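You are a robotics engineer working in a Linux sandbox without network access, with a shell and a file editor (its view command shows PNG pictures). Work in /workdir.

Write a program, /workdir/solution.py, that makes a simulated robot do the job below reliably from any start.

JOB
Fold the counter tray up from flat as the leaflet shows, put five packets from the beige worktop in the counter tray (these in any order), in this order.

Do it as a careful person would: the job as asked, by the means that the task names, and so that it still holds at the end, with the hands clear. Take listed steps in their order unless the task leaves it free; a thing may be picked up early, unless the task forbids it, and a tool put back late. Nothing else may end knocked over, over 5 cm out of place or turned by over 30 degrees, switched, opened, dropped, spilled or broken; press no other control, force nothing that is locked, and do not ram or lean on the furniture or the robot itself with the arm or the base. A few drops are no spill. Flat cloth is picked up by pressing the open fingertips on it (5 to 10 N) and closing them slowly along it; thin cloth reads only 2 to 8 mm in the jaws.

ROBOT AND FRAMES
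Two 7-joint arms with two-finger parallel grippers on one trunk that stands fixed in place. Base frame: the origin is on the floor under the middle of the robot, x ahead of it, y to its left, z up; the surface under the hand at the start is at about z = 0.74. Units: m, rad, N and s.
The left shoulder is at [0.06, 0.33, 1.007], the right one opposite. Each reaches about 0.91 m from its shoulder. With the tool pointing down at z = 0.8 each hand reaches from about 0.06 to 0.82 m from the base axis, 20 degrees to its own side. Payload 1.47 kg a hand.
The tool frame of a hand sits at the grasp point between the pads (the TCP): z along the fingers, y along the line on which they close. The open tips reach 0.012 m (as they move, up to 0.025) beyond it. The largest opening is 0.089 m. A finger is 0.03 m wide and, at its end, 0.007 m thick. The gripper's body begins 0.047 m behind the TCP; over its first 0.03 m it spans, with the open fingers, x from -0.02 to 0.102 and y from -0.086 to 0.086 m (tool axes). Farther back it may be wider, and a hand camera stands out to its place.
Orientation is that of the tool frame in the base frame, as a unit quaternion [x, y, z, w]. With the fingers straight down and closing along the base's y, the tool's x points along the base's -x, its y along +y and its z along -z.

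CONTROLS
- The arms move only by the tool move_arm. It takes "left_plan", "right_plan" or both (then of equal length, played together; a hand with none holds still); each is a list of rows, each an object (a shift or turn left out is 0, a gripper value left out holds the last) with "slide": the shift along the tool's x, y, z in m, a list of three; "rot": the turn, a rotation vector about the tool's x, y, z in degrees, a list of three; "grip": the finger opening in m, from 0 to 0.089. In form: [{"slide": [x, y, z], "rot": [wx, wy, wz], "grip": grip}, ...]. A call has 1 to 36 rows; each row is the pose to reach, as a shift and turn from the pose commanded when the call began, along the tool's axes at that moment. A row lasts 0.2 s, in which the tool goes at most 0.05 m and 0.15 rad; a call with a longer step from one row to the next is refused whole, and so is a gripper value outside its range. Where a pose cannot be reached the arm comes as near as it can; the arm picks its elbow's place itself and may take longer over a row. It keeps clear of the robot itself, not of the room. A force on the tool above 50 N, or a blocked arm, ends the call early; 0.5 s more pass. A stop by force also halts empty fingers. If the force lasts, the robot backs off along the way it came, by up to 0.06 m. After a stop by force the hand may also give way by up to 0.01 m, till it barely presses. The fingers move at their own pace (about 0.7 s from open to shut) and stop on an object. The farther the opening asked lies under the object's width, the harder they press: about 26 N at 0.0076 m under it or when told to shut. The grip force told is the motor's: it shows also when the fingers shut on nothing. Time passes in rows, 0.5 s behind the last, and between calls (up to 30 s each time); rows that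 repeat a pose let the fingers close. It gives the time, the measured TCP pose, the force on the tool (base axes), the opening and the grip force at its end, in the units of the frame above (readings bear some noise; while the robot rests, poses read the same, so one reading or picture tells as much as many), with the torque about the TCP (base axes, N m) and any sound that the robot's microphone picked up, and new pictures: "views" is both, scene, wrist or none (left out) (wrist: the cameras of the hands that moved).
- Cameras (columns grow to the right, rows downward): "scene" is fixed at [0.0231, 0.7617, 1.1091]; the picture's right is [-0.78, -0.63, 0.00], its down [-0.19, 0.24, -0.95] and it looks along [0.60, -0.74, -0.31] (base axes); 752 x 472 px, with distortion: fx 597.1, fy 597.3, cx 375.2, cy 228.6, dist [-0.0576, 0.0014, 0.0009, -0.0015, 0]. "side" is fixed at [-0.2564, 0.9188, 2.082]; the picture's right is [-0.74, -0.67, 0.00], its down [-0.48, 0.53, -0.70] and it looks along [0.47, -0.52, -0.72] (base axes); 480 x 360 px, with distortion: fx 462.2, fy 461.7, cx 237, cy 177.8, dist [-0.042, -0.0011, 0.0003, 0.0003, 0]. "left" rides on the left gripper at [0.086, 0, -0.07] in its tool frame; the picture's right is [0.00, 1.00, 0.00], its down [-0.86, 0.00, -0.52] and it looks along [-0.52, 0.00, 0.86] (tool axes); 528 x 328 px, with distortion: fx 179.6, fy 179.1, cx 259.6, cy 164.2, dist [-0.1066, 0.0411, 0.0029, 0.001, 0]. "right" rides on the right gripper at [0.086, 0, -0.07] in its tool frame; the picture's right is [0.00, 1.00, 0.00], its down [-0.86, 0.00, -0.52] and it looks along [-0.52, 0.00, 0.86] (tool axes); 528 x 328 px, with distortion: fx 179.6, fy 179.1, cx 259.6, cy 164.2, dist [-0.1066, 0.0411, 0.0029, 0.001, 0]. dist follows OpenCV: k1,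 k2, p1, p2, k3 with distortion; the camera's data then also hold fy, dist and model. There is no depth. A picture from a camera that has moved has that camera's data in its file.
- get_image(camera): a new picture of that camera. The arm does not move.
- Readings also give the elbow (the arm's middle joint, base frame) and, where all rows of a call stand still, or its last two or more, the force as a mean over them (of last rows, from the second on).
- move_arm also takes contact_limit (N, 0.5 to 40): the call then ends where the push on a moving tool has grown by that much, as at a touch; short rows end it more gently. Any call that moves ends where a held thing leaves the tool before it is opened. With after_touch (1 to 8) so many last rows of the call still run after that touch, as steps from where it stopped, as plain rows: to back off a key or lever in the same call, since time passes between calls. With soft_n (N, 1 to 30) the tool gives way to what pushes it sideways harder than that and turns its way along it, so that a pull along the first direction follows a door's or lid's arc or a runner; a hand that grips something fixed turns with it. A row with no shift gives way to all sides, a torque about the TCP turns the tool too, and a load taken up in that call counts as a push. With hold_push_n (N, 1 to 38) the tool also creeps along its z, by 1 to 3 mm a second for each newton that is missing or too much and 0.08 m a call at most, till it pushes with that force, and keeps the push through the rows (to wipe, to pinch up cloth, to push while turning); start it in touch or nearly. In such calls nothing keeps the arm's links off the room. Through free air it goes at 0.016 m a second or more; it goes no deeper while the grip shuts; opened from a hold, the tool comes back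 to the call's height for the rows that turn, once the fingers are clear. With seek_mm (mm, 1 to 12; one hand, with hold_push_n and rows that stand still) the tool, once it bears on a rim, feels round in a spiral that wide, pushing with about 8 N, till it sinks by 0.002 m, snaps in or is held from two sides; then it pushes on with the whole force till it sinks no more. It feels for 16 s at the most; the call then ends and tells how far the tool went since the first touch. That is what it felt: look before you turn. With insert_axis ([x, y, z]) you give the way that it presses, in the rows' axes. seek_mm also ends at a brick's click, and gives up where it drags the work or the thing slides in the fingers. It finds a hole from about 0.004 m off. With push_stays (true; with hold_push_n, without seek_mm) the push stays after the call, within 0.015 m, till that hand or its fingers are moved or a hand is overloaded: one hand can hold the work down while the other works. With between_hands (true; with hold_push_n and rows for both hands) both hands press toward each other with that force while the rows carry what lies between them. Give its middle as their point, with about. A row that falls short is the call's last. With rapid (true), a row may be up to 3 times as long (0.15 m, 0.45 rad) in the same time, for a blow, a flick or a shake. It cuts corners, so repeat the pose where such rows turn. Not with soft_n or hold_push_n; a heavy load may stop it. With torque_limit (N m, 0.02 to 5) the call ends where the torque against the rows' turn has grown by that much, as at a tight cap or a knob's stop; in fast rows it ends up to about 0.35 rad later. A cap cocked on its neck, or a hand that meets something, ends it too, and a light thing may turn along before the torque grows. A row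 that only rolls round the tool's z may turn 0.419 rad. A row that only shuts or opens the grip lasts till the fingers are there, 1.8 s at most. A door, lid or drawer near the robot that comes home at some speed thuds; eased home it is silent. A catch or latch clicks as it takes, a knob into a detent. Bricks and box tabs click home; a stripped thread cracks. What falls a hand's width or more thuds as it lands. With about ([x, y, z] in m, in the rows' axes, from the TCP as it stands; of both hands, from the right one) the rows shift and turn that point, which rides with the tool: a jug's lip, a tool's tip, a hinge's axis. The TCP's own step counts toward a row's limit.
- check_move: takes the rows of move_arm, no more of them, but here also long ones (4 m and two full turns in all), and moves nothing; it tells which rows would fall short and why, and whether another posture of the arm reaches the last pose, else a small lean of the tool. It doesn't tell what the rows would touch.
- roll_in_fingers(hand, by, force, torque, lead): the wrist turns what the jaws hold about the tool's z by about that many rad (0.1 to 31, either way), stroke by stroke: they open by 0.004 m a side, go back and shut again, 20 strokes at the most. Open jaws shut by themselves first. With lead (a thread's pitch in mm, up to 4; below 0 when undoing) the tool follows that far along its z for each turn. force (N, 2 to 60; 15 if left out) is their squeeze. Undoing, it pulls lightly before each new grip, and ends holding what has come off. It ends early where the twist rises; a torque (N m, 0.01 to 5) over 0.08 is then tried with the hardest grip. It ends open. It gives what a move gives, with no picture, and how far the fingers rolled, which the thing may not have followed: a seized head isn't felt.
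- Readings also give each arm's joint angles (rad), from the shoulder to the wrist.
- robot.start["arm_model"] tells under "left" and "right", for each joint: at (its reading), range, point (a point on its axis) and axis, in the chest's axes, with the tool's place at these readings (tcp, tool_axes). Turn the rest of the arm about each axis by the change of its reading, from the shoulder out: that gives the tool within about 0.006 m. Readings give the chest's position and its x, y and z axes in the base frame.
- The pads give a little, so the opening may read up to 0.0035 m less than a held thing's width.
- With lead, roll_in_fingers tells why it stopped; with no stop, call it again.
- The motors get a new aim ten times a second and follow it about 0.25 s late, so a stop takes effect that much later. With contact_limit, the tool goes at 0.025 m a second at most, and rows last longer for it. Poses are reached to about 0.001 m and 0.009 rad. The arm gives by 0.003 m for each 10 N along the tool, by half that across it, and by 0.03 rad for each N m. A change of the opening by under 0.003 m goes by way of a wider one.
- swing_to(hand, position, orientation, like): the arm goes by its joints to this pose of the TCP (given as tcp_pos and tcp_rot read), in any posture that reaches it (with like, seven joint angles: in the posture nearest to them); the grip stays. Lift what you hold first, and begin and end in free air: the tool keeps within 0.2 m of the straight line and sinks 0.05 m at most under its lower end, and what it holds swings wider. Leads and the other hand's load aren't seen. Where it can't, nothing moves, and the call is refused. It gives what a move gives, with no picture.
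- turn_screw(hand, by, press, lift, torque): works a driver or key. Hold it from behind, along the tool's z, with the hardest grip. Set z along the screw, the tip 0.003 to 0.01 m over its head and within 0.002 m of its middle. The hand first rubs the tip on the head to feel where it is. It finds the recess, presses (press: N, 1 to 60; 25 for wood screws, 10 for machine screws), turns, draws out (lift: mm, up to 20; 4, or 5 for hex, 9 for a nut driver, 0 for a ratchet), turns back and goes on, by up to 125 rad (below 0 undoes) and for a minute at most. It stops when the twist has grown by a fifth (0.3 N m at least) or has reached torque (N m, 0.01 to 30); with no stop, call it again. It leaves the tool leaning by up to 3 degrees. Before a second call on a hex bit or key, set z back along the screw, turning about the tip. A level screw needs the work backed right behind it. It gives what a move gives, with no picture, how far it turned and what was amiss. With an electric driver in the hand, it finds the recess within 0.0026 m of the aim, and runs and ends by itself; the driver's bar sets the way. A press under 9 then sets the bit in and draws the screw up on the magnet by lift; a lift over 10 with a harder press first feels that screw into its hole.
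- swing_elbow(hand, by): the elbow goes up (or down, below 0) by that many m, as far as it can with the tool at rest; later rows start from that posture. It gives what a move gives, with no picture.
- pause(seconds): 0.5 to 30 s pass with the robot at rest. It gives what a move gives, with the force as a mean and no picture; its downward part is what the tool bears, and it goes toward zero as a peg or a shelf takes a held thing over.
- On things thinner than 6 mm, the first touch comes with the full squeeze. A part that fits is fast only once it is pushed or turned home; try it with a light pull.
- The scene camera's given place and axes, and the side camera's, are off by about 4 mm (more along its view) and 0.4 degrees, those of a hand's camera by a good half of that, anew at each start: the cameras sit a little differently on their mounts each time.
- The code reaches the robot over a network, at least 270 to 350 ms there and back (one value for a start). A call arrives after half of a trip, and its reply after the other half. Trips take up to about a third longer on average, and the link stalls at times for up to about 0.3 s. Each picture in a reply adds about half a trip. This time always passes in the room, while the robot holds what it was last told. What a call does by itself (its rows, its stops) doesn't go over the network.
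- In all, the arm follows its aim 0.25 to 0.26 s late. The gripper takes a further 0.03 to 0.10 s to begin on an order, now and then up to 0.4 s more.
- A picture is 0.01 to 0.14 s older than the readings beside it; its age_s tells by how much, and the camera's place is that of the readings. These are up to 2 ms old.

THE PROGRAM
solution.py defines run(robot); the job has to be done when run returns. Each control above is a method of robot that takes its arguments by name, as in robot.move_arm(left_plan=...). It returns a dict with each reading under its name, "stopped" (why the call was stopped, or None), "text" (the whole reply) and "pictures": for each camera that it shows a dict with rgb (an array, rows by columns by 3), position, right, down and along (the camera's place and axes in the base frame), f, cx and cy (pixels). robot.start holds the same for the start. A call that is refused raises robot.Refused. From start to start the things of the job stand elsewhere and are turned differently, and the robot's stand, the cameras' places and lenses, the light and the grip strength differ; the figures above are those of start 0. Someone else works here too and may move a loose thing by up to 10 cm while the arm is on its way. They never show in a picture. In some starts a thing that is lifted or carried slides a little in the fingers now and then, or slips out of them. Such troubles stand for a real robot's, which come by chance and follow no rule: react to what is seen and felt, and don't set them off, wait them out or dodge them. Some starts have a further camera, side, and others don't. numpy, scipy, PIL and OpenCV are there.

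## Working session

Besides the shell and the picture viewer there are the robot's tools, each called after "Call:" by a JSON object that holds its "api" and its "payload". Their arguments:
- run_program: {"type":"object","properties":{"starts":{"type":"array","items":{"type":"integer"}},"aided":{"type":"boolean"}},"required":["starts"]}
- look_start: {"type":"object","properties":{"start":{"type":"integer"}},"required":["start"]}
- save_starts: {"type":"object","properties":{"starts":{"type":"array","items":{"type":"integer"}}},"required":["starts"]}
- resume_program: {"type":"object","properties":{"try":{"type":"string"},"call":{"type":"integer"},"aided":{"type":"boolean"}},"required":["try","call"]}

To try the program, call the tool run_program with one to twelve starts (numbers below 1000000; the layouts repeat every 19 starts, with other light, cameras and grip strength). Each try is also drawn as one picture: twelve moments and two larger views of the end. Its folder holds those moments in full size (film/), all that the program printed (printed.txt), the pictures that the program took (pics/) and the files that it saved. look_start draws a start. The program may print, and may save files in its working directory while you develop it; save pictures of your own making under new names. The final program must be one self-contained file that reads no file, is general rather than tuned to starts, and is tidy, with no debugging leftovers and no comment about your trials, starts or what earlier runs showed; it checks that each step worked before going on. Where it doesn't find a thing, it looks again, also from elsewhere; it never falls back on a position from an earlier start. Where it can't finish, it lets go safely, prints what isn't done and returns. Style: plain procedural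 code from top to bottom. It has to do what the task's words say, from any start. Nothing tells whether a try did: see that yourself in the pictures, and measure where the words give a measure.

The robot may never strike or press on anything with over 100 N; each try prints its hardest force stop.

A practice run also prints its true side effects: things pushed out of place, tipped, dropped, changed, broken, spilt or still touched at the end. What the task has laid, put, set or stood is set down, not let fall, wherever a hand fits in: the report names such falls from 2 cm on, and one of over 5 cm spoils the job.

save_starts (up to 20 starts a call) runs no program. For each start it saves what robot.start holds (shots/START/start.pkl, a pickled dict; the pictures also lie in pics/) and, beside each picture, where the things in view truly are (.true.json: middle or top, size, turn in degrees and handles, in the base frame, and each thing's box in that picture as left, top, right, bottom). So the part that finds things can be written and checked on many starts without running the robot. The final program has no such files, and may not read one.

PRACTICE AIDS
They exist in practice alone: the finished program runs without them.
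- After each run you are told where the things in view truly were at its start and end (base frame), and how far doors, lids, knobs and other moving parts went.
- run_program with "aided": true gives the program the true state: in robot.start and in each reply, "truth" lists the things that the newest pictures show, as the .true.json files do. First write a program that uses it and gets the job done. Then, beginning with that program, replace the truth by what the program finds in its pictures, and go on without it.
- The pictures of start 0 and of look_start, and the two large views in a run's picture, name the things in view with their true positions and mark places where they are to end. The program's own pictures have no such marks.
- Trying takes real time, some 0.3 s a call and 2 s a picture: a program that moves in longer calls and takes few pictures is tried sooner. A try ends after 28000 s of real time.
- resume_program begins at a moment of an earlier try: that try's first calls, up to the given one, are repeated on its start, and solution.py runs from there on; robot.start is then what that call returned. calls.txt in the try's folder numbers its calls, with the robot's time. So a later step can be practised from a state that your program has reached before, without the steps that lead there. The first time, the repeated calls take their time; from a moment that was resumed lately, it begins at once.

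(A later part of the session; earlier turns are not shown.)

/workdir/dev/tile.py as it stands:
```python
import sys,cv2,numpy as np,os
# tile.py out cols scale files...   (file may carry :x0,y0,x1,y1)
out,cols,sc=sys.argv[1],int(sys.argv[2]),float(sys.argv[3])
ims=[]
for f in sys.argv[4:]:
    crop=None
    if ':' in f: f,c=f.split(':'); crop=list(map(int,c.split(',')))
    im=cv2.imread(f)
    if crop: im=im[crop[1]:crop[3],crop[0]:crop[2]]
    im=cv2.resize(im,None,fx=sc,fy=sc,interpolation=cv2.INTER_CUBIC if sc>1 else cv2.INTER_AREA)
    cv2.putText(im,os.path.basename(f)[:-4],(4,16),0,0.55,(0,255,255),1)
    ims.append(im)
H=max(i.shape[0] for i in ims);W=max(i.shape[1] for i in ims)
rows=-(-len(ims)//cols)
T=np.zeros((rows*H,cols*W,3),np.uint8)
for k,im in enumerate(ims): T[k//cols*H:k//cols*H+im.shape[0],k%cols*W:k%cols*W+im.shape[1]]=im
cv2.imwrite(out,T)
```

Call:
{"api": "run_program", "payload": {"starts": [210,213,108,110,112,118], "aided": true}}

```text
start 210: the program ran to its end; ended at 895 s after 425 calls; force stops 0; side effects: none; picture: runs/147_start210/film.png
truly, at the start (base frame, m): counter tray middle [0.637, 0.084, 0.741], turned -128.0 degrees; packet middle [0.708, 0.395, 0.76], turned -71.0 degrees; counter tray inside top [0.641, 0.081, 0.743], turned -128.0 degrees; packet middle [0.62, -0.347, 0.76], turned -93.0 degrees; packet middle [0.595, 0.408, 0.76], turned -118.0 degrees; packet middle [0.502, -0.229, 0.76], turned -59.0 degrees; packet middle [0.51, 0.39, 0.76], turned -82.0 degrees; counter tray right inner wall middle [0.489, -0.104, 0.741], turned to 0.0 degrees (shut 90.0, open 0.0); counter tray right wall top middle [0.508, -0.081, 0.741], turned to 0.0 degrees (shut 90.0, open 0.0); counter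 tray right outer wall middle [0.526, -0.058, 0.741], turned to 0.0 degrees (shut 90.0, open 0.0); counter tray right front ear middle [0.443, 0.002, 0.741], turned to 0.0 degrees (shut 90.0, open 0.0); counter tray right back ear middle [0.603, -0.124, 0.741], turned to 0.0 degrees (shut 90.0, open 0.0); counter tray front wall middle [0.556, 0.147, 0.741], turned to 0.0 degrees (shut 90.0, open 0.0); counter tray back wall middle [0.718, 0.02, 0.741], turned to 0.0 degrees (shut 90.0, open 0.0); counter tray left front ear middle [0.672, 0.291, 0.741], turned to 0.0 degrees (shut 90.0, open 0.0)
truly, at the end (base frame, m): counter tray middle [0.546, -0.102, 0.741], turned -92.0 degrees; packet middle [0.571, -0.2, 0.763], turned -1.0 degrees; counter tray inside top [0.55, -0.102, 0.743], turned -92.0 degrees; packet middle [0.521, -0.143, 0.763], turned -7.0 degrees; packet middle [0.572, -0.104, 0.763], turned 177.0 degrees; packet middle [0.519, -0.053, 0.763], turned 178.0 degrees; packet middle [0.579, -0.007, 0.763], turned 178.0 degrees; counter tray right wall top middle [0.542, -0.253, 0.794], turned to 94.6 degrees (shut 90.0, open 0.0); counter tray left wall top middle [0.551, 0.048, 0.794], turned to 94.1 degrees (shut 90.0, open 0.0); counter tray right outer wall middle [0.542, -0.256, 0.768], turned to 89.5 degrees (shut 90.0, open 0.0); counter tray left outer wall middle [0.551, 0.051, 0.768], turned to 89.5 degrees (shut 90.0, open 0.0); counter tray right inner wall middle [0.542, -0.249, 0.768], turned to 84.6 degrees (shut 90.0, open 0.0); counter tray right front ear middle [0.498, -0.251, 0.769], turned to 89.6 degrees (shut 90.0, open 0.0); counter tray left inner wall middle [0.551, 0.044, 0.768], turned to 85.1 degrees (shut 90.0, open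 0.0); counter tray right back ear middle [0.584, -0.254, 0.767], turned to 89.6 degrees (shut 90.0, open 0.0); counter tray left front ear middle [0.507, 0.049, 0.769], turned to 89.6 degrees (shut 90.0, open 0.0)
truly, parts that move: counter tray right inner wall turns from 90 (shut) to 0 (open) degrees: 0 at the start, 0 to 109.4 on the way, 84.6 at the end; counter tray right wall top turns from 90 (shut) to 0 (open) degrees: 0 at the start, 0 to 98.5 on the way, 94.6 at the end; counter tray right outer wall turns from 90 (shut) to 0 (open) degrees: 0 at the start, -0.1 to 90.5 on the way, 89.5 at the end; counter tray right front ear turns from 90 (shut) to 0 (open) degrees: 0 at the start, -25.2 to 151.2 on the way, 89.6 at the end; counter tray right back ear turns from 90 (shut) to 0 (open) degrees: 0 at the start, -28 to 154.8 on the way, 89.6 at the end; counter tray front wall turns from 90 (shut) to 0 (open) degrees: 0 at the start, 0 to 146.7 on the way, 86.4 at the end; counter tray back wall turns from 90 (shut) to 0 (open) degrees: 0 at the start, 0 to 148.2 on the way, 89.2 at the end; counter tray left front ear turns from 90 (shut) to 0 (open) degrees: 0 at the start, -25.2 to 151.9 on the way, 89.6 at the end
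The tray is folded and locked, and five packets lie in it.

start 213: the program ran to its end; ended at 850 s after 417 calls; force stops 0; side effects: none; picture: runs/147_start213/film.png
truly, at the start (base frame, m): counter tray middle [0.581, -0.022, 0.741], turned 68.0 degrees; packet middle [0.441, 0.365, 0.76], turned -97.0 degrees; counter tray inside top [0.577, -0.02, 0.743], turned 68.0 degrees; packet middle [0.719, -0.268, 0.76], turned -93.0 degrees; packet middle [0.7, 0.298, 0.76], turned -86.0 degrees; packet middle [0.51, -0.358, 0.76], turned -98.0 degrees; packet middle [0.509, 0.263, 0.76], turned -64.0 degrees; counter tray left front ear middle [0.606, -0.231, 0.741], turned to 0.0 degrees (shut 90.0, open 0.0); counter tray left wall top middle [0.502, -0.216, 0.741], turned to 0.0 degrees (shut 90.0, open 0.0); counter tray left inner wall middle [0.491, -0.243, 0.741], turned to 0.0 degrees (shut 90.0, open 0.0); counter tray left outer wall middle [0.513, -0.188, 0.741], turned to 0.0 degrees (shut 90.0, open 0.0); counter tray right back ear middle [0.555, 0.187, 0.741], turned to 0.0 degrees (shut 90.0, open 0.0); counter tray left back ear middle [0.417, -0.154, 0.741], turned to 0.0 degrees (shut 90.0, open 0.0); counter tray back wall middle [0.485, 0.017, 0.741], turned to 0.0 degrees (shut 90.0, open 0.0); counter tray front wall middle [0.676, -0.06, 0.741], turned to 0.0 degrees (shut 90.0, open 0.0); counter tray right outer wall middle [0.648, 0.145, 0.741], turned to 0.0 degrees (shut 90.0, open 0.0)
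truly, at the end (base frame, m): counter tray middle [0.531, -0.01, 0.741], turned 74.0 degrees; packet middle [0.558, -0.019, 0.763], turned 163.0 degrees; counter tray inside top [0.527, -0.009, 0.743], turned 74.0 degrees; packet middle [0.516, 0.045, 0.763], turned 164.0 degrees; packet middle [0.488, -0.048, 0.763], turned -16.0 degrees; packet middle [0.53, -0.112, 0.763], turned -16.0 degrees; packet middle [0.585, 0.073, 0.763], turned 164.0 degrees; counter tray left wall top middle [0.488, -0.154, 0.794], turned to 93.7 degrees (shut 90.0, open 0.0); counter tray right wall top middle [0.574, 0.134, 0.794], turned to 94.6 degrees (shut 90.0, open 0.0); counter tray left outer wall middle [0.488, -0.157, 0.768], turned to 89.5 degrees (shut 90.0, open 0.0); counter tray right outer wall middle [0.575, 0.138, 0.768], turned to 89.5 degrees (shut 90.0, open 0.0); counter tray left inner wall middle [0.49, -0.15, 0.768], turned to 85.5 degrees (shut 90.0, open 0.0); counter tray left back ear middle [0.446, -0.141, 0.769], turned to 89.6 degrees (shut 90.0, open 0.0); counter tray left front ear middle [0.53, -0.166, 0.769], turned to 89.6 degrees (shut 90.0, open 0.0); counter tray right inner wall middle [0.573, 0.131, 0.768], turned to 84.6 degrees (shut 90.0, open 0.0); counter tray right back ear middle [0.531, 0.147, 0.769], turned to 89.6 degrees (shut 90.0, open 0.0)
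truly, parts that move: counter tray left front ear turns from 90 (shut) to 0 (open) degrees: 0 at the start, -25.1 to 155.2 on the way, 89.6 at the end; counter tray left wall top turns from 90 (shut) to 0 (open) degrees: 0 at the start, 0 to 97.8 on the way, 93.7 at the end; counter tray left inner wall turns from 90 (shut) to 0 (open) degrees: 0 at the start, 0 to 110.5 on the way, 85.5 at the end; counter tray left outer wall turns from 90 (shut) to 0 (open) degrees: 0 at the start, 0 to 90.5 on the way, 89.5 at the end; counter tray right back ear turns from 90 (shut) to 0 (open) degrees: 0 at the start, -27.8 to 150.5 on the way, 89.6 at the end; counter tray left back ear turns from 90 (shut) to 0 (open) degrees: 0 at the start, -27.8 to 149.1 on the way, 89.6 at the end; counter tray back wall turns from 90 (shut) to 0 (open) degrees: 0 at the start, 0 to 147.8 on the way, 86.1 at the end; counter tray front wall turns from 90 (shut) to 0 (open) degrees: 0 at the start, 0 to 146.7 on the way, 86.3 at the end
The tray is folded and locked, and five packets lie in it.

start 108: the program ran to its end; ended at 945 s after 460 calls; force stops 0; side effects: none; picture: runs/147_start108/film.png
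truly, at the start (base frame, m): counter tray middle [0.585, 0.008, 0.741], turned -91.0 degrees; packet middle [0.463, 0.286, 0.76], turned -81.0 degrees; counter tray inside top [0.589, 0.008, 0.743], turned -91.0 degrees; packet middle [0.653, -0.437, 0.76], turned -61.0 degrees; packet middle [0.457, -0.302, 0.76], turned -79.0 degrees; packet middle [0.541, 0.342, 0.76], turned -91.0 degrees; packet middle [0.735, 0.294, 0.76], turned -80.0 degrees; counter tray right front ear middle [0.48, -0.174, 0.741], turned to 0.0 degrees (shut 90.0, open 0.0); counter tray right outer wall middle [0.581, -0.172, 0.741], turned to 0.0 degrees (shut 90.0, open 0.0); counter tray front wall middle [0.482, 0.01, 0.741], turned to 0.0 degrees (shut 90.0, open 0.0); counter tray right wall top middle [0.581, -0.202, 0.741], turned to 0.0 degrees (shut 90.0, open 0.0); counter tray right inner wall middle [0.58, -0.231, 0.741], turned to 0.0 degrees (shut 90.0, open 0.0); counter tray left front ear middle [0.487, 0.194, 0.741], turned to 0.0 degrees (shut 90.0, open 0.0); counter tray left outer wall middle [0.589, 0.188, 0.741], turned to 0.0 degrees (shut 90.0, open 0.0); counter tray left wall top middle [0.589, 0.218, 0.741], turned to 0.0 degrees (shut 90.0, open 0.0); counter tray left inner wall middle [0.59, 0.247, 0.741], turned to 0.0 degrees (shut 90.0, open 0.0)
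truly, at the end (base frame, m): counter tray middle [0.519, -0.018, 0.741], turned -101.0 degrees; packet middle [0.481, -0.059, 0.763], turned -11.0 degrees; counter tray inside top [0.523, -0.019, 0.743], turned -101.0 degrees; packet middle [0.564, 0.073, 0.763], turned 169.0 degrees; packet middle [0.543, -0.026, 0.763], turned 157.0 degrees; packet middle [0.499, 0.034, 0.763], turned 169.0 degrees; packet middle [0.524, -0.116, 0.763], turned -11.0 degrees; counter tray left wall top middle [0.548, 0.129, 0.794], turned to 94.7 degrees (shut 90.0, open 0.0); counter tray right wall top middle [0.49, -0.165, 0.794], turned to 94.8 degrees (shut 90.0, open 0.0); counter tray left outer wall middle [0.549, 0.133, 0.768], turned to 89.5 degrees (shut 90.0, open 0.0); counter tray right outer wall middle [0.489, -0.168, 0.768], turned to 89.5 degrees (shut 90.0, open 0.0); counter tray left inner wall middle [0.547, 0.126, 0.768], turned to 84.5 degrees (shut 90.0, open 0.0); counter tray left front ear middle [0.505, 0.138, 0.769], turned to 89.6 degrees (shut 90.0, open 0.0); counter tray left back ear middle [0.591, 0.121, 0.769], turned to 89.6 degrees (shut 90.0, open 0.0); counter tray right inner wall middle [0.49, -0.161, 0.768], turned to 84.4 degrees (shut 90.0, open 0.0); counter tray right front ear middle [0.447, -0.157, 0.769], turned to 89.6 degrees (shut 90.0, open 0.0)
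truly, parts that move: counter tray right front ear turns from 90 (shut) to 0 (open) degrees: 0 at the start, -21.5 to 149.7 on the way, 89.6 at the end; counter tray right outer wall turns from 90 (shut) to 0 (open) degrees: 0 at the start, 0 to 90.5 on the way, 89.5 at the end; counter tray front wall turns from 90 (shut) to 0 (open) degrees: 0 at the start, 0 to 145.4 on the way, 86.2 at the end; counter tray right wall top turns from 90 (shut) to 0 (open) degrees: 0 at the start, 0 to 98.6 on the way, 94.8 at the end; counter tray right inner wall turns from 90 (shut) to 0 (open) degrees: 0 at the start, 0 to 108.5 on the way, 84.4 at the end; counter tray left front ear turns from 90 (shut) to 0 (open) degrees: 0 at the start, -21.5 to 148.8 on the way, 89.6 at the end; counter tray left outer wall turns from 90 (shut) to 0 (open) degrees: 0 at the start, -0.1 to 92.4 on the way, 89.5 at the end; counter tray left wall top turns from 90 (shut) to 0 (open) degrees: 0 at the start, 0 to 98.8 on the way, 94.7 at the end
The tray is folded and locked, and five packets lie in it.

start 110: the program ran to its end; ended at 804 s after 373 calls; force stops 0; side effects: none; picture: runs/147_start110/film.png
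truly, at the start (base frame, m): counter tray middle [0.566, -0.051, 0.741], turned -108.0 degrees; packet middle [0.517, 0.245, 0.76], turned -67.0 degrees; counter tray inside top [0.569, -0.052, 0.743], turned -108.0 degrees; packet middle [0.675, -0.35, 0.76], turned -97.0 degrees; packet middle [0.739, 0.286, 0.76], turned -84.0 degrees; packet middle [0.607, 0.275, 0.76], turned -97.0 degrees; packet middle [0.576, -0.496, 0.76], turned -110.0 degrees; counter tray left front ear middle [0.525, 0.156, 0.741], turned to 0.0 degrees (shut 90.0, open 0.0); counter tray front wall middle [0.467, -0.019, 0.741], turned to 0.0 degrees (shut 90.0, open 0.0); counter tray left outer wall middle [0.621, 0.121, 0.741], turned to 0.0 degrees (shut 90.0, open 0.0); counter tray left wall top middle [0.63, 0.149, 0.741], turned to 0.0 degrees (shut 90.0, open 0.0); counter tray right front ear middle [0.412, -0.195, 0.741], turned to 0.0 degrees (shut 90.0, open 0.0); counter tray left inner wall middle [0.639, 0.177, 0.741], turned to 0.0 degrees (shut 90.0, open 0.0); counter tray right outer wall middle [0.51, -0.222, 0.741], turned to 0.0 degrees (shut 90.0, open 0.0); counter tray right wall top middle [0.501, -0.25, 0.741], turned to 0.0 degrees (shut 90.0, open 0.0); counter tray right inner wall middle [0.492, -0.278, 0.741], turned to 0.0 degrees (shut 90.0, open 0.0)
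truly, at the end (base frame, m): counter tray middle [0.558, -0.028, 0.741], turned -95.0 degrees; packet middle [0.532, 0.022, 0.763], turned 174.0 degrees; counter tray inside top [0.562, -0.028, 0.743], turned -95.0 degrees; packet middle [0.596, 0.064, 0.763], turned 174.0 degrees; packet middle [0.585, -0.03, 0.763], turned 174.0 degrees; packet middle [0.526, -0.074, 0.763], turned -5.0 degrees; packet middle [0.574, -0.127, 0.763], turned -6.0 degrees; counter tray right wall top middle [0.544, -0.178, 0.794], turned to 94.8 degrees (shut 90.0, open 0.0); counter tray left wall top middle [0.572, 0.121, 0.794], turned to 92.8 degrees (shut 90.0, open 0.0); counter tray right outer wall middle [0.543, -0.181, 0.768], turned to 89.5 degrees (shut 90.0, open 0.0); counter tray left outer wall middle [0.572, 0.125, 0.768], turned to 89.5 degrees (shut 90.0, open 0.0); counter tray right inner wall middle [0.544, -0.174, 0.768], turned to 84.4 degrees (shut 90.0, open 0.0); counter tray right back ear middle [0.587, -0.182, 0.769], turned to 89.6 degrees (shut 90.0, open 0.0); counter tray left inner wall middle [0.572, 0.118, 0.768], turned to 86.4 degrees (shut 90.0, open 0.0); counter tray right front ear middle [0.5, -0.173, 0.769], turned to 89.6 degrees (shut 90.0, open 0.0); counter tray left back ear middle [0.616, 0.117, 0.769], turned to 89.6 degrees (shut 90.0, open 0.0)
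truly, parts that move: counter tray left front ear turns from 90 (shut) to 0 (open) degrees: 0 at the start, -20.4 to 147.1 on the way, 89.6 at the end; counter tray front wall turns from 90 (shut) to 0 (open) degrees: 0 at the start, 0 to 145 on the way, 86.7 at the end; counter tray left outer wall turns from 90 (shut) to 0 (open) degrees: 0 at the start, 0 to 92.3 on the way, 89.5 at the end; counter tray left wall top turns from 90 (shut) to 0 (open) degrees: 0 at the start, 0 to 97.9 on the way, 92.8 at the end; counter tray right front ear turns from 90 (shut) to 0 (open) degrees: 0 at the start, -20.4 to 153.4 on the way, 89.6 at the end; counter tray left inner wall turns from 90 (shut) to 0 (open) degrees: 0 at the start, 0 to 110.2 on the way, 86.4 at the end; counter tray right outer wall turns from 90 (shut) to 0 (open) degrees: 0 at the start, 0 to 90.5 on the way, 89.5 at the end; counter tray right wall top turns from 90 (shut) to 0 (open) degrees: 0 at the start, 0 to 98.8 on the way, 94.8 at the end
The tray is folded and locked, and five packets lie in it.

start 112: the program ran to its end; ended at 817 s after 399 calls; force stops 0; side effects: none; picture: runs/147_start112/film.png
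truly, at the start (base frame, m): counter tray middle [0.522, -0.101, 0.741], turned -83.0 degrees; packet middle [0.662, 0.278, 0.76], turned -122.0 degrees; counter tray inside top [0.526, -0.101, 0.743], turned -83.0 degrees; packet middle [0.495, -0.452, 0.76], turned -83.0 degrees; packet middle [0.689, -0.425, 0.76], turned -98.0 degrees; packet middle [0.424, 0.224, 0.76], turned -64.0 degrees; packet middle [0.507, 0.244, 0.76], turned -77.0 degrees; counter tray left inner wall middle [0.494, 0.136, 0.741], turned to 0.0 degrees (shut 90.0, open 0.0); counter tray left wall top middle [0.498, 0.107, 0.741], turned to 0.0 degrees (shut 90.0, open 0.0); counter tray left back ear middle [0.602, 0.094, 0.741], turned to 0.0 degrees (shut 90.0, open 0.0); counter tray left outer wall middle [0.501, 0.078, 0.741], turned to 0.0 degrees (shut 90.0, open 0.0); counter tray left front ear middle [0.4, 0.07, 0.741], turned to 0.0 degrees (shut 90.0, open 0.0); counter tray front wall middle [0.42, -0.113, 0.741], turned to 0.0 degrees (shut 90.0, open 0.0); counter tray right front ear middle [0.443, -0.296, 0.741], turned to 0.0 degrees (shut 90.0, open 0.0); counter tray right outer wall middle [0.544, -0.28, 0.741], turned to 0.0 degrees (shut 90.0, open 0.0); counter tray right wall top middle [0.547, -0.31, 0.741], turned to 0.0 degrees (shut 90.0, open 0.0)
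truly, at the end (base frame, m): counter tray middle [0.484, -0.065, 0.741], turned -76.0 degrees; packet middle [0.49, 0.033, 0.763], turned -166.0 degrees; counter tray inside top [0.488, -0.064, 0.743], turned -76.0 degrees; packet middle [0.515, -0.058, 0.763], turned -166.0 degrees; packet middle [0.447, -0.026, 0.763], turned -166.0 degrees; packet middle [0.466, -0.118, 0.763], turned 14.0 degrees; packet middle [0.536, -0.152, 0.763], turned 14.0 degrees; counter tray left wall top middle [0.448, 0.081, 0.794], turned to 91.4 degrees (shut 90.0, open 0.0); counter tray right wall top middle [0.52, -0.211, 0.794], turned to 94.8 degrees (shut 90.0, open 0.0); counter tray left outer wall middle [0.447, 0.084, 0.768], turned to 89.5 degrees (shut 90.0, open 0.0); counter tray right outer wall middle [0.521, -0.214, 0.768], turned to 89.5 degrees (shut 90.0, open 0.0); counter tray left inner wall middle [0.449, 0.077, 0.768], turned to 87.8 degrees (shut 90.0, open 0.0); counter tray right inner wall middle [0.519, -0.207, 0.768], turned to 84.4 degrees (shut 90.0, open 0.0); counter tray left front ear middle [0.405, 0.07, 0.769], turned to 89.6 degrees (shut 90.0, open 0.0); counter tray right front ear middle [0.478, -0.221, 0.769], turned to 89.6 degrees (shut 90.0, open 0.0); counter tray left back ear middle [0.488, 0.091, 0.766], turned to 89.6 degrees (shut 90.0, open 0.0)
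truly, parts that move: counter tray left inner wall turns from 90 (shut) to 0 (open) degrees: 0 at the start, 0 to 110 on the way, 87.8 at the end; counter tray left wall top turns from 90 (shut) to 0 (open) degrees: 0 at the start, 0 to 97.8 on the way, 91.4 at the end; counter tray left back ear turns from 90 (shut) to 0 (open) degrees: 0 at the start, -23.6 to 155.4 on the way, 89.6 at the end; counter tray left outer wall turns from 90 (shut) to 0 (open) degrees: 0 at the start, -0.1 to 92.1 on the way, 89.5 at the end; counter tray left front ear turns from 90 (shut) to 0 (open) degrees: 0 at the start, -19.4 to 147.6 on the way, 89.6 at the end; counter tray front wall turns from 90 (shut) to 0 (open) degrees: 0 at the start, 0 to 144.6 on the way, 86 at the end; counter tray right front ear turns from 90 (shut) to 0 (open) degrees: 0 at the start, -19.4 to 149.2 on the way, 89.6 at the end; counter tray right outer wall turns from 90 (shut) to 0 (open) degrees: 0 at the start, 0 to 90.6 on the way, 89.5 at the end
The tray is folded and locked, and five packets lie in it.

start 118: the program ran to its end; ended at 849 s after 421 calls; force stops 0; side effects: none; picture: runs/147_start118/film.png
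truly, at the start (base frame, m): counter tray middle [0.581, -0.022, 0.741], turned 68.0 degrees; packet middle [0.441, 0.365, 0.76], turned -97.0 degrees; counter tray inside top [0.577, -0.02, 0.743], turned 68.0 degrees; packet middle [0.719, -0.268, 0.76], turned -93.0 degrees; packet middle [0.7, 0.298, 0.76], turned -86.0 degrees; packet middle [0.51, -0.358, 0.76], turned -98.0 degrees; packet middle [0.509, 0.263, 0.76], turned -64.0 degrees; counter tray left back ear middle [0.417, -0.154, 0.741], turned to 0.0 degrees (shut 90.0, open 0.0); counter tray left outer wall middle [0.513, -0.189, 0.741], turned to 0.0 degrees (shut 90.0, open 0.0); counter tray left wall top middle [0.502, -0.216, 0.741], turned to 0.0 degrees (shut 90.0, open 0.0); counter tray left inner wall middle [0.491, -0.244, 0.741], turned to 0.0 degrees (shut 90.0, open 0.0); counter tray back wall middle [0.485, 0.017, 0.741], turned to 0.0 degrees (shut 90.0, open 0.0); counter tray right back ear middle [0.555, 0.187, 0.741], turned to 0.0 degrees (shut 90.0, open 0.0); counter tray left front ear middle [0.606, -0.231, 0.741], turned to 0.0 degrees (shut 90.0, open 0.0); counter tray front wall middle [0.676, -0.06, 0.741], turned to 0.0 degrees (shut 90.0, open 0.0); counter tray right outer wall middle [0.648, 0.145, 0.741], turned to 0.0 degrees (shut 90.0, open 0.0)
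truly, at the end (base frame, m): counter tray middle [0.531, -0.011, 0.741], turned 74.0 degrees; packet middle [0.515, 0.042, 0.763], turned 164.0 degrees; counter tray inside top [0.527, -0.009, 0.743], turned 74.0 degrees; packet middle [0.556, -0.018, 0.763], turned 164.0 degrees; packet middle [0.489, -0.05, 0.763], turned -15.0 degrees; packet middle [0.529, -0.109, 0.763], turned -15.0 degrees; packet middle [0.584, 0.074, 0.763], turned 164.0 degrees; counter tray left wall top middle [0.489, -0.155, 0.794], turned to 93.8 degrees (shut 90.0, open 0.0); counter tray right wall top middle [0.572, 0.134, 0.794], turned to 94.5 degrees (shut 90.0, open 0.0); counter tray left outer wall middle [0.489, -0.158, 0.768], turned to 89.5 degrees (shut 90.0, open 0.0); counter tray right outer wall middle [0.573, 0.137, 0.768], turned to 89.5 degrees (shut 90.0, open 0.0); counter tray left inner wall middle [0.491, -0.151, 0.768], turned to 85.4 degrees (shut 90.0, open 0.0); counter tray right inner wall middle [0.571, 0.13, 0.768], turned to 84.7 degrees (shut 90.0, open 0.0); counter tray left back ear middle [0.447, -0.143, 0.769], turned to 89.6 degrees (shut 90.0, open 0.0); counter tray right back ear middle [0.53, 0.146, 0.769], turned to 89.6 degrees (shut 90.0, open 0.0); counter tray left front ear middle [0.53, -0.167, 0.767], turned to 89.6 degrees (shut 90.0, open 0.0)
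truly, parts that move: counter tray left back ear turns from 90 (shut) to 0 (open) degrees: 0 at the start, -24.5 to 152 on the way, 89.6 at the end; counter tray left outer wall turns from 90 (shut) to 0 (open) degrees: 0 at the start, 0 to 90.6 on the way, 89.5 at the end; counter tray left wall top turns from 90 (shut) to 0 (open) degrees: 0 at the start, 0 to 99.1 on the way, 93.8 at the end; counter tray left inner wall turns from 90 (shut) to 0 (open) degrees: 0 at the start, 0 to 109.3 on the way, 85.4 at the end; counter tray back wall turns from 90 (shut) to 0 (open) degrees: 0 at the start, 0 to 146.5 on the way, 86.1 at the end; counter tray right back ear turns from 90 (shut) to 0 (open) degrees: 0 at the start, -24.5 to 149.5 on the way, 89.6 at the end; counter tray left front ear turns from 90 (shut) to 0 (open) degrees: 0 at the start, -23.3 to 157.7 on the way, 89.6 at the end; counter tray front wall turns from 90 (shut) to 0 (open) degrees: 0 at the start, 0 to 146.1 on the way, 89.3 at the end
The tray is folded and locked, and five packets lie in it.
```

```bash
cd /workdir; for d in runs/147_start*; do echo "$(basename $d): pick $(grep -E ' pick:[0-9]' $d/log.txt | grep -oE 'g[0-9.]+/[0-9]+' | tr '\n' ' ')"; echo "    down $(grep -E ' set_down:5' $d/log.txt | grep -oE 'g[0-9.]+/[0-9]+' | tr '\n' ' ')"; grep -E "FAILED|NOFIT|left the tool|REACH|thud" $d/log.txt | sed -E 's/\[\(.*//' | cut -c1-140; done
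```

```text
147_start108: pick g38.3/16 g38.3/16 g33.5/0 g38.4/15 g38.6/16 g38.4/17 g38.3/16 g37.8/15 g38.2/17 
    down g38.3/16 g38.3/16 g38.4/15 g38.6/15 g38.1/16 g38.3/16 g38.2/17 
FAILED 328 the fingers closed on no packet 
      STOP 413 stopped in row 11 (right hand): the held thing left the tool; the commanded pose is now the measured one
FAILED 416 a packet slipped out of the fingers 
147_start110: pick g38.5/13 g38.3/15 g38.3/14 g38.4/16 g38.6/15 g38.5/16 g38.4/16 
    down g38.5/14 g38.3/16 g38.3/14 g38.4/16 g38.6/15 g38.5/16 g38.4/16 
147_start112: pick g38.4/10 g38.7/10 g38.3/9 g38.4/10 g38.3/10 g38.6/10 g38.4/10 
    down g38.4/10 g38.4/10 g38.3/10 g38.4/10 g38.3/11 g38.6/11 g38.4/10 
      STOP 69 stopped in row 7 (left hand): the held thing left the tool; the commanded pose is now the measured one
147_start118: pick g38.5/15 g38.1/16 g38.4/16 g38.3/14 g38.3/16 g38.6/16 g38.4/14 
    down g38.5/15 g38.1/15 g38.4/16 g38.3/13 g38.3/16 g38.6/16 g38.4/14 
147_start210: pick g38.6/17 g38.5/17 g37.8/17 g33.4/0 g38.6/18 g38.4/17 g38.5/17 g37.7/20 g38.5/17 
    down g38.3/17 g38.5/17 g37.8/17 g38.3/16 g38.1/17 g38.5/17 g38.0/18 g38.5/17 
FAILED 174 the fingers closed on no packet 
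147_start213: pick g38.4/13 g38.6/14 g38.5/12 g38.3/12 g38.6/14 g38.5/13 g38.5/13 
    down g38.4/13 g38.6/13 g38.5/12 g38.3/12 g38.6/13 g38.5/13 g38.5/14 
```

```bash
cd /workdir; cp -r src src_bak13; awk '$2>800 && $2<930 {printf "%s:%s:%s ", $1,$2,substr($4,1,1)} END {print ""}' runs/136_start213/calls.txt; ls runs/136_start213/pics/*.png | sed 's/.*\///' | tail -42 | tr '\n' ' '; ls runs/136_start213/film
```

```text
388:800.5:m 389:804.1:m 390:805.1:m 391:805.5:g 392:806.0:g 393:810.8:m 394:813.4:m 395:813.7:g 396:815.8:m 397:816.8:m 398:820.8:m 399:822.0:m 400:825.9:m 401:826.2:g 402:826.7:g 403:828.1:m 404:832.5:m 405:834.0:m 406:835.9:m 407:839.6:m 408:840.7:m 409:843.1:m 410:843.6:g 411:845.8:m 412:849.8:m 413:852.0:m 414:856.2:m 415:857.4:m 416:858.4:m 417:859.5:m 418:860.6:m 419:861.6:m 420:865.2:m 421:865.6:g 422:866.2:g 423:870.5:m 424:870.9:g 425:871.5:g 426:877.2:m 427:877.5:g 428:878.1:g 429:881.9:m 430:882.2:g 431:882.7:g 432:886.5:m 433:886.9:g 434:887.4:g 435:891.2:m 436:891.5:g 437:892.1:g 438:895.3:m 439:897.8:m 440:898.1:g 441:899.4:m 442:900.4:m 443:903.6:m 444:905.4:m 445:909.2:m 446:909.6:g 447:910.1:g 448:911.4:m 449:915.8:m 450:917.1:m 451:918.9:m 452:922.5:m 453:925.0:m 454:925.4:g 455:926.6:m 456:929.9:m 
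357_right.png 360_left.png 366_left.png 386_left.png 387_right.png 389_left.png 390_right.png 404_left.png 405_right.png 407_right.png 412_right.png 440_left.png 441_right.png 444_right.png 450_left.png 451_right.png 460_left.png 471_left.png 472_right.png 474_left.png 475_right.png 478_left.png 479_right.png 481_left.png 482_right.png 484_left.png 485_right.png 487_left.png 488_right.png 491_right.png 497_left.png 498_right.png 506_left.png 511_left.png 512_right.png 519_left.png 524_left.png 525_right.png 532_left.png 533_right.png 535_left.png 536_right.png 00_0s.png
01_36s.png
02_62s.png
03_96s.png
04_144s.png
05_233s.png
06_294s.png
07_437s.png
08_605s.png
09_789s.png
10_877s.png
11_987s.png
```

```bash
cd /workdir; P=runs/136_start213/pics; python3 dev/tile.py tmp/t213.png 2 2.2 $P/474_left.png:130,60,400,260 $P/475_right.png:130,60,400,260 $P/535_left.png:130,60,400,260 $P/536_right.png:130,60,400,260
```

```text
(no output)
```

View /workdir/tmp/t213.png

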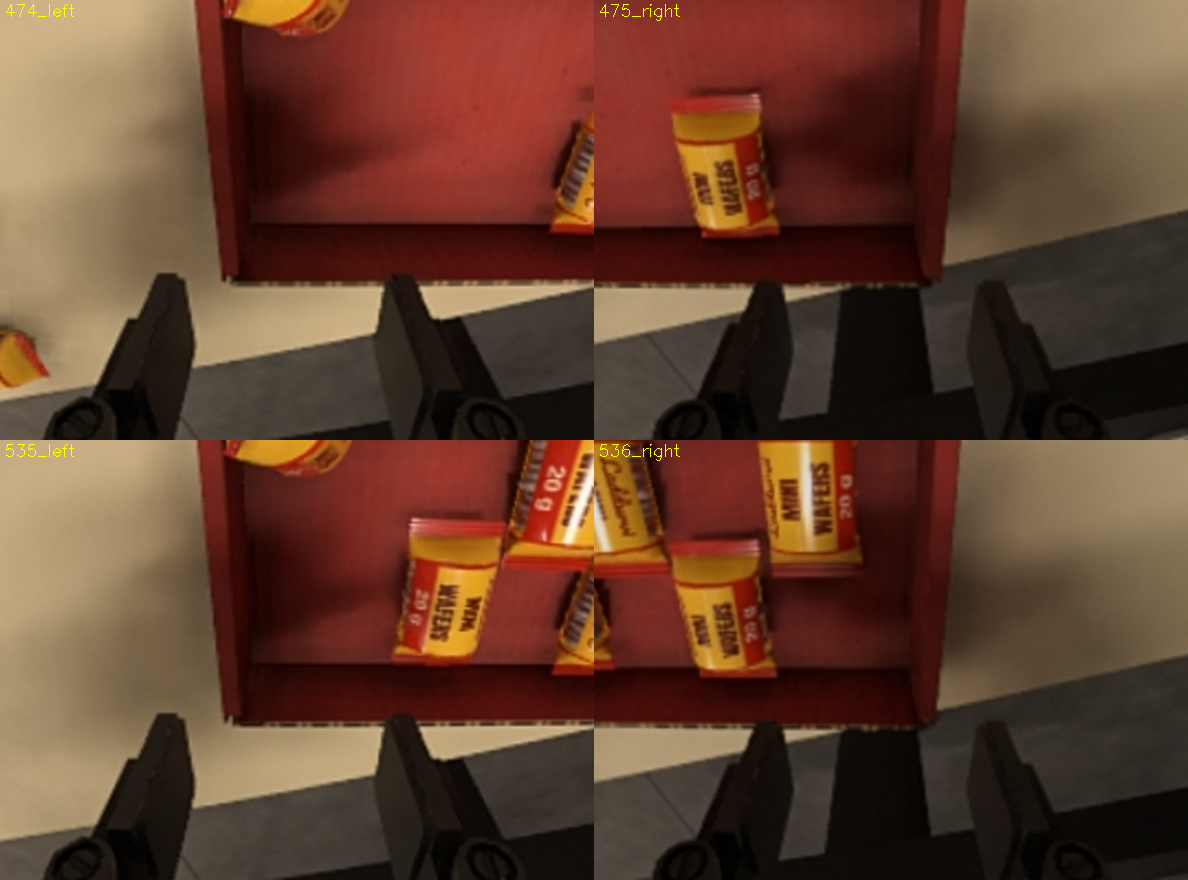

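```bash
cd /workdir; P=runs/136_start213/pics; python3 dev/tile.py tmp/t213.png 2 1.6 $P/474_left.png:100,0,500,210 $P/475_right.png:20,0,420,210 $P/471_left.png:70,30,470,240 $P/472_right.png:70,30,470,240; cat > solution.py <<'E'
def run(robot):
    print(robot.start["stopped"], robot.start.get("heard"), robot.start["left_tcp_pos"], robot.start["left_finger_gap"])
    r = robot.get_image(camera="scene")
    for t in r["truth"]:
        if t["name"] == "packet": print(t)
E
```

```text
(no output)
```

View /workdir/tmp/t213.png

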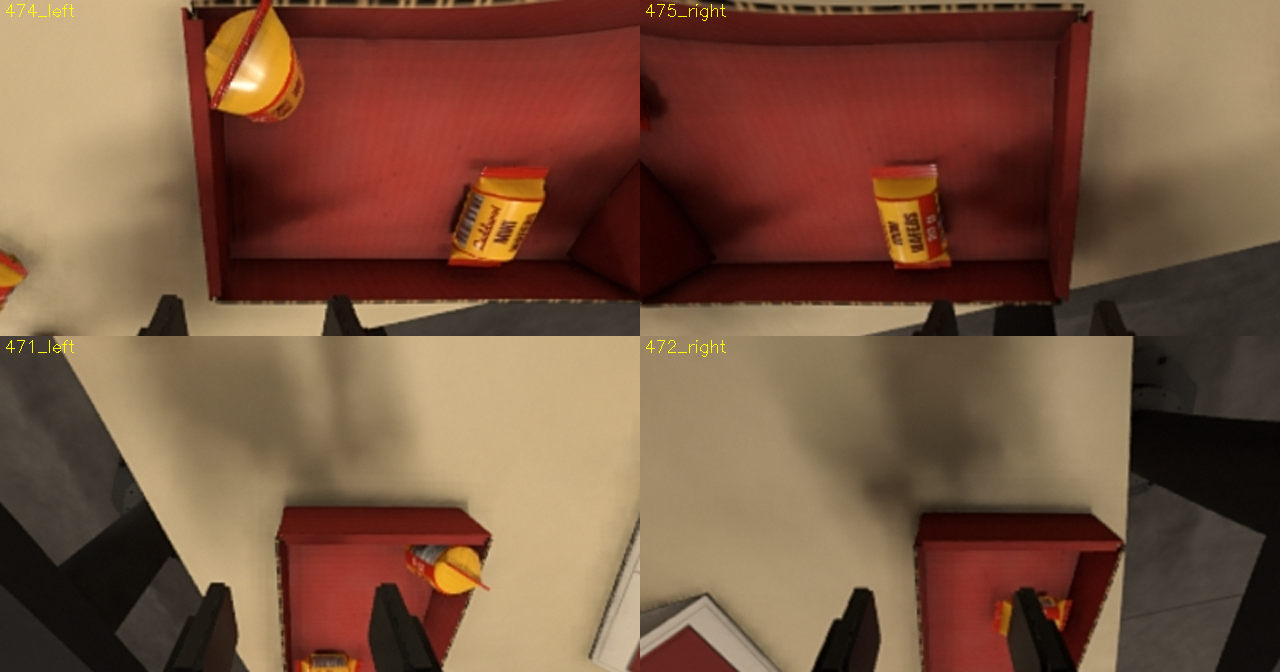

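Call:
{"api": "resume_program", "payload": {"try": "136_start213", "call": 414, "aided": true}}

```text
start 213: the program ran to its end; ended at 857 s after 1 calls; force stops 0; side effects: none; picture: runs/148_start213/film.png
truly, at the start (base frame, m): counter tray middle [0.581, -0.022, 0.741], turned 68.0 degrees; packet middle [0.441, 0.365, 0.76], turned -97.0 degrees; counter tray inside top [0.577, -0.02, 0.743], turned 68.0 degrees; packet middle [0.719, -0.268, 0.76], turned -93.0 degrees; packet middle [0.7, 0.298, 0.76], turned -86.0 degrees; packet middle [0.51, -0.358, 0.76], turned -98.0 degrees; packet middle [0.509, 0.263, 0.76], turned -64.0 degrees; counter tray left front ear middle [0.606, -0.231, 0.741], turned to 0.0 degrees (shut 90.0, open 0.0); counter tray left wall top middle [0.502, -0.216, 0.741], turned to 0.0 degrees (shut 90.0, open 0.0); counter tray left inner wall middle [0.491, -0.243, 0.741], turned to 0.0 degrees (shut 90.0, open 0.0); counter tray left outer wall middle [0.513, -0.188, 0.741], turned to 0.0 degrees (shut 90.0, open 0.0); counter tray right back ear middle [0.555, 0.187, 0.741], turned to 0.0 degrees (shut 90.0, open 0.0); counter tray left back ear middle [0.417, -0.154, 0.741], turned to 0.0 degrees (shut 90.0, open 0.0); counter tray back wall middle [0.485, 0.017, 0.741], turned to 0.0 degrees (shut 90.0, open 0.0); counter tray front wall middle [0.676, -0.06, 0.741], turned to 0.0 degrees (shut 90.0, open 0.0); counter tray right outer wall middle [0.648, 0.145, 0.741], turned to 0.0 degrees (shut 90.0, open 0.0)
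truly, at the end (base frame, m): counter tray middle [0.526, -0.013, 0.741], turned 75.0 degrees; packet middle [0.535, 0.35, 0.76], turned -62.0 degrees; counter tray inside top [0.522, -0.012, 0.743], turned 75.0 degrees; packet middle [0.609, 0.091, 0.78], turned -137.0 degrees; packet middle [0.482, -0.05, 0.763], turned -15.0 degrees; packet middle [0.51, -0.358, 0.76], turned -98.0 degrees; packet middle [0.441, 0.365, 0.76], turned -97.0 degrees; counter tray front wall middle [0.601, -0.034, 0.768], turned to 86.8 degrees (shut 90.0, open 0.0); counter tray right wall top middle [0.566, 0.132, 0.794], turned to 94.1 degrees (shut 90.0, open 0.0); counter tray right front ear middle [0.608, 0.12, 0.769], turned to 89.6 degrees (shut 90.0, open 0.0); counter tray right inner wall middle [0.565, 0.128, 0.768], turned to 85.1 degrees (shut 90.0, open 0.0); counter tray right outer wall middle [0.567, 0.135, 0.768], turned to 89.5 degrees (shut 90.0, open 0.0); counter tray back wall middle [0.45, 0.008, 0.768], turned to 86.1 degrees (shut 90.0, open 0.0); counter tray right back ear middle [0.523, 0.144, 0.769], turned to 89.6 degrees (shut 90.0, open 0.0); counter tray left wall top middle [0.486, -0.158, 0.794], turned to 91.0 degrees (shut 90.0, open 0.0); counter tray left outer wall middle [0.485, -0.161, 0.768], turned to 89.4 degrees (shut 90.0, open 0.0)
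truly, parts that move: counter tray left front ear turns from 90 (shut) to 0 (open) degrees: 0 at the start, -54.2 to 156.9 on the way, 89.6 at the end; counter tray left wall top turns from 90 (shut) to 0 (open) degrees: 0 at the start, 0 to 99.2 on the way, 91 at the end; counter tray left inner wall turns from 90 (shut) to 0 (open) degrees: 0 at the start, 0 to 110.5 on the way, 88.2 at the end; counter tray left outer wall turns from 90 (shut) to 0 (open) degrees: 0 at the start, 0 to 90.5 on the way, 89.4 at the end; counter tray right back ear turns from 90 (shut) to 0 (open) degrees: 0 at the start, -22.5 to 149.2 on the way, 89.6 at the end; counter tray left back ear turns from 90 (shut) to 0 (open) degrees: 0 at the start, -22.5 to 154.3 on the way, 89.6 at the end; counter tray back wall turns from 90 (shut) to 0 (open) degrees: 0 at the start, 0 to 145.8 on the way, 86.1 at the end; counter tray front wall turns from 90 (shut) to 0 (open) degrees: 0 at the start, 0 to 155 on the way, 86.8 at the end
stopped in row 17 (left hand): the held thing left the tool; the commanded pose is now the measured one None [0.5682, 0.0158, 0.8501] 0.03
{'name': 'packet', 'centre': [0.535, 0.35, 0.76], 'size': [0.076, 0.044, 0.04], 'yaw': -62.0, 'tilt': 0, 'foot_top_z': [0.74, 0.78]}
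{'name': 'packet', 'centre': [0.609, 0.091, 0.78], 'size': [0.076, 0.044, 0.04], 'yaw': -137.0, 'tilt': 73, 'foot_top_z': [0.738, 0.822]}
{'name': 'packet', 'centre': [0.482, -0.05, 0.763], 'size': [0.076, 0.044, 0.04], 'yaw': -15.0, 'tilt': 0, 'foot_top_z': [0.743, 0.783]}
{'name': 'packet', 'centre': [0.51, -0.358, 0.76], 'size': [0.076, 0.044, 0.04], 'yaw': -98.0, 'tilt': 0, 'foot_top_z': [0.74, 0.78]}
{'name': 'packet', 'centre': [0.441, 0.365, 0.76], 'size': [0.076, 0.044, 0.04], 'yaw': -97.0, 'tilt': 0, 'foot_top_z': [0.74, 0.78]}
```

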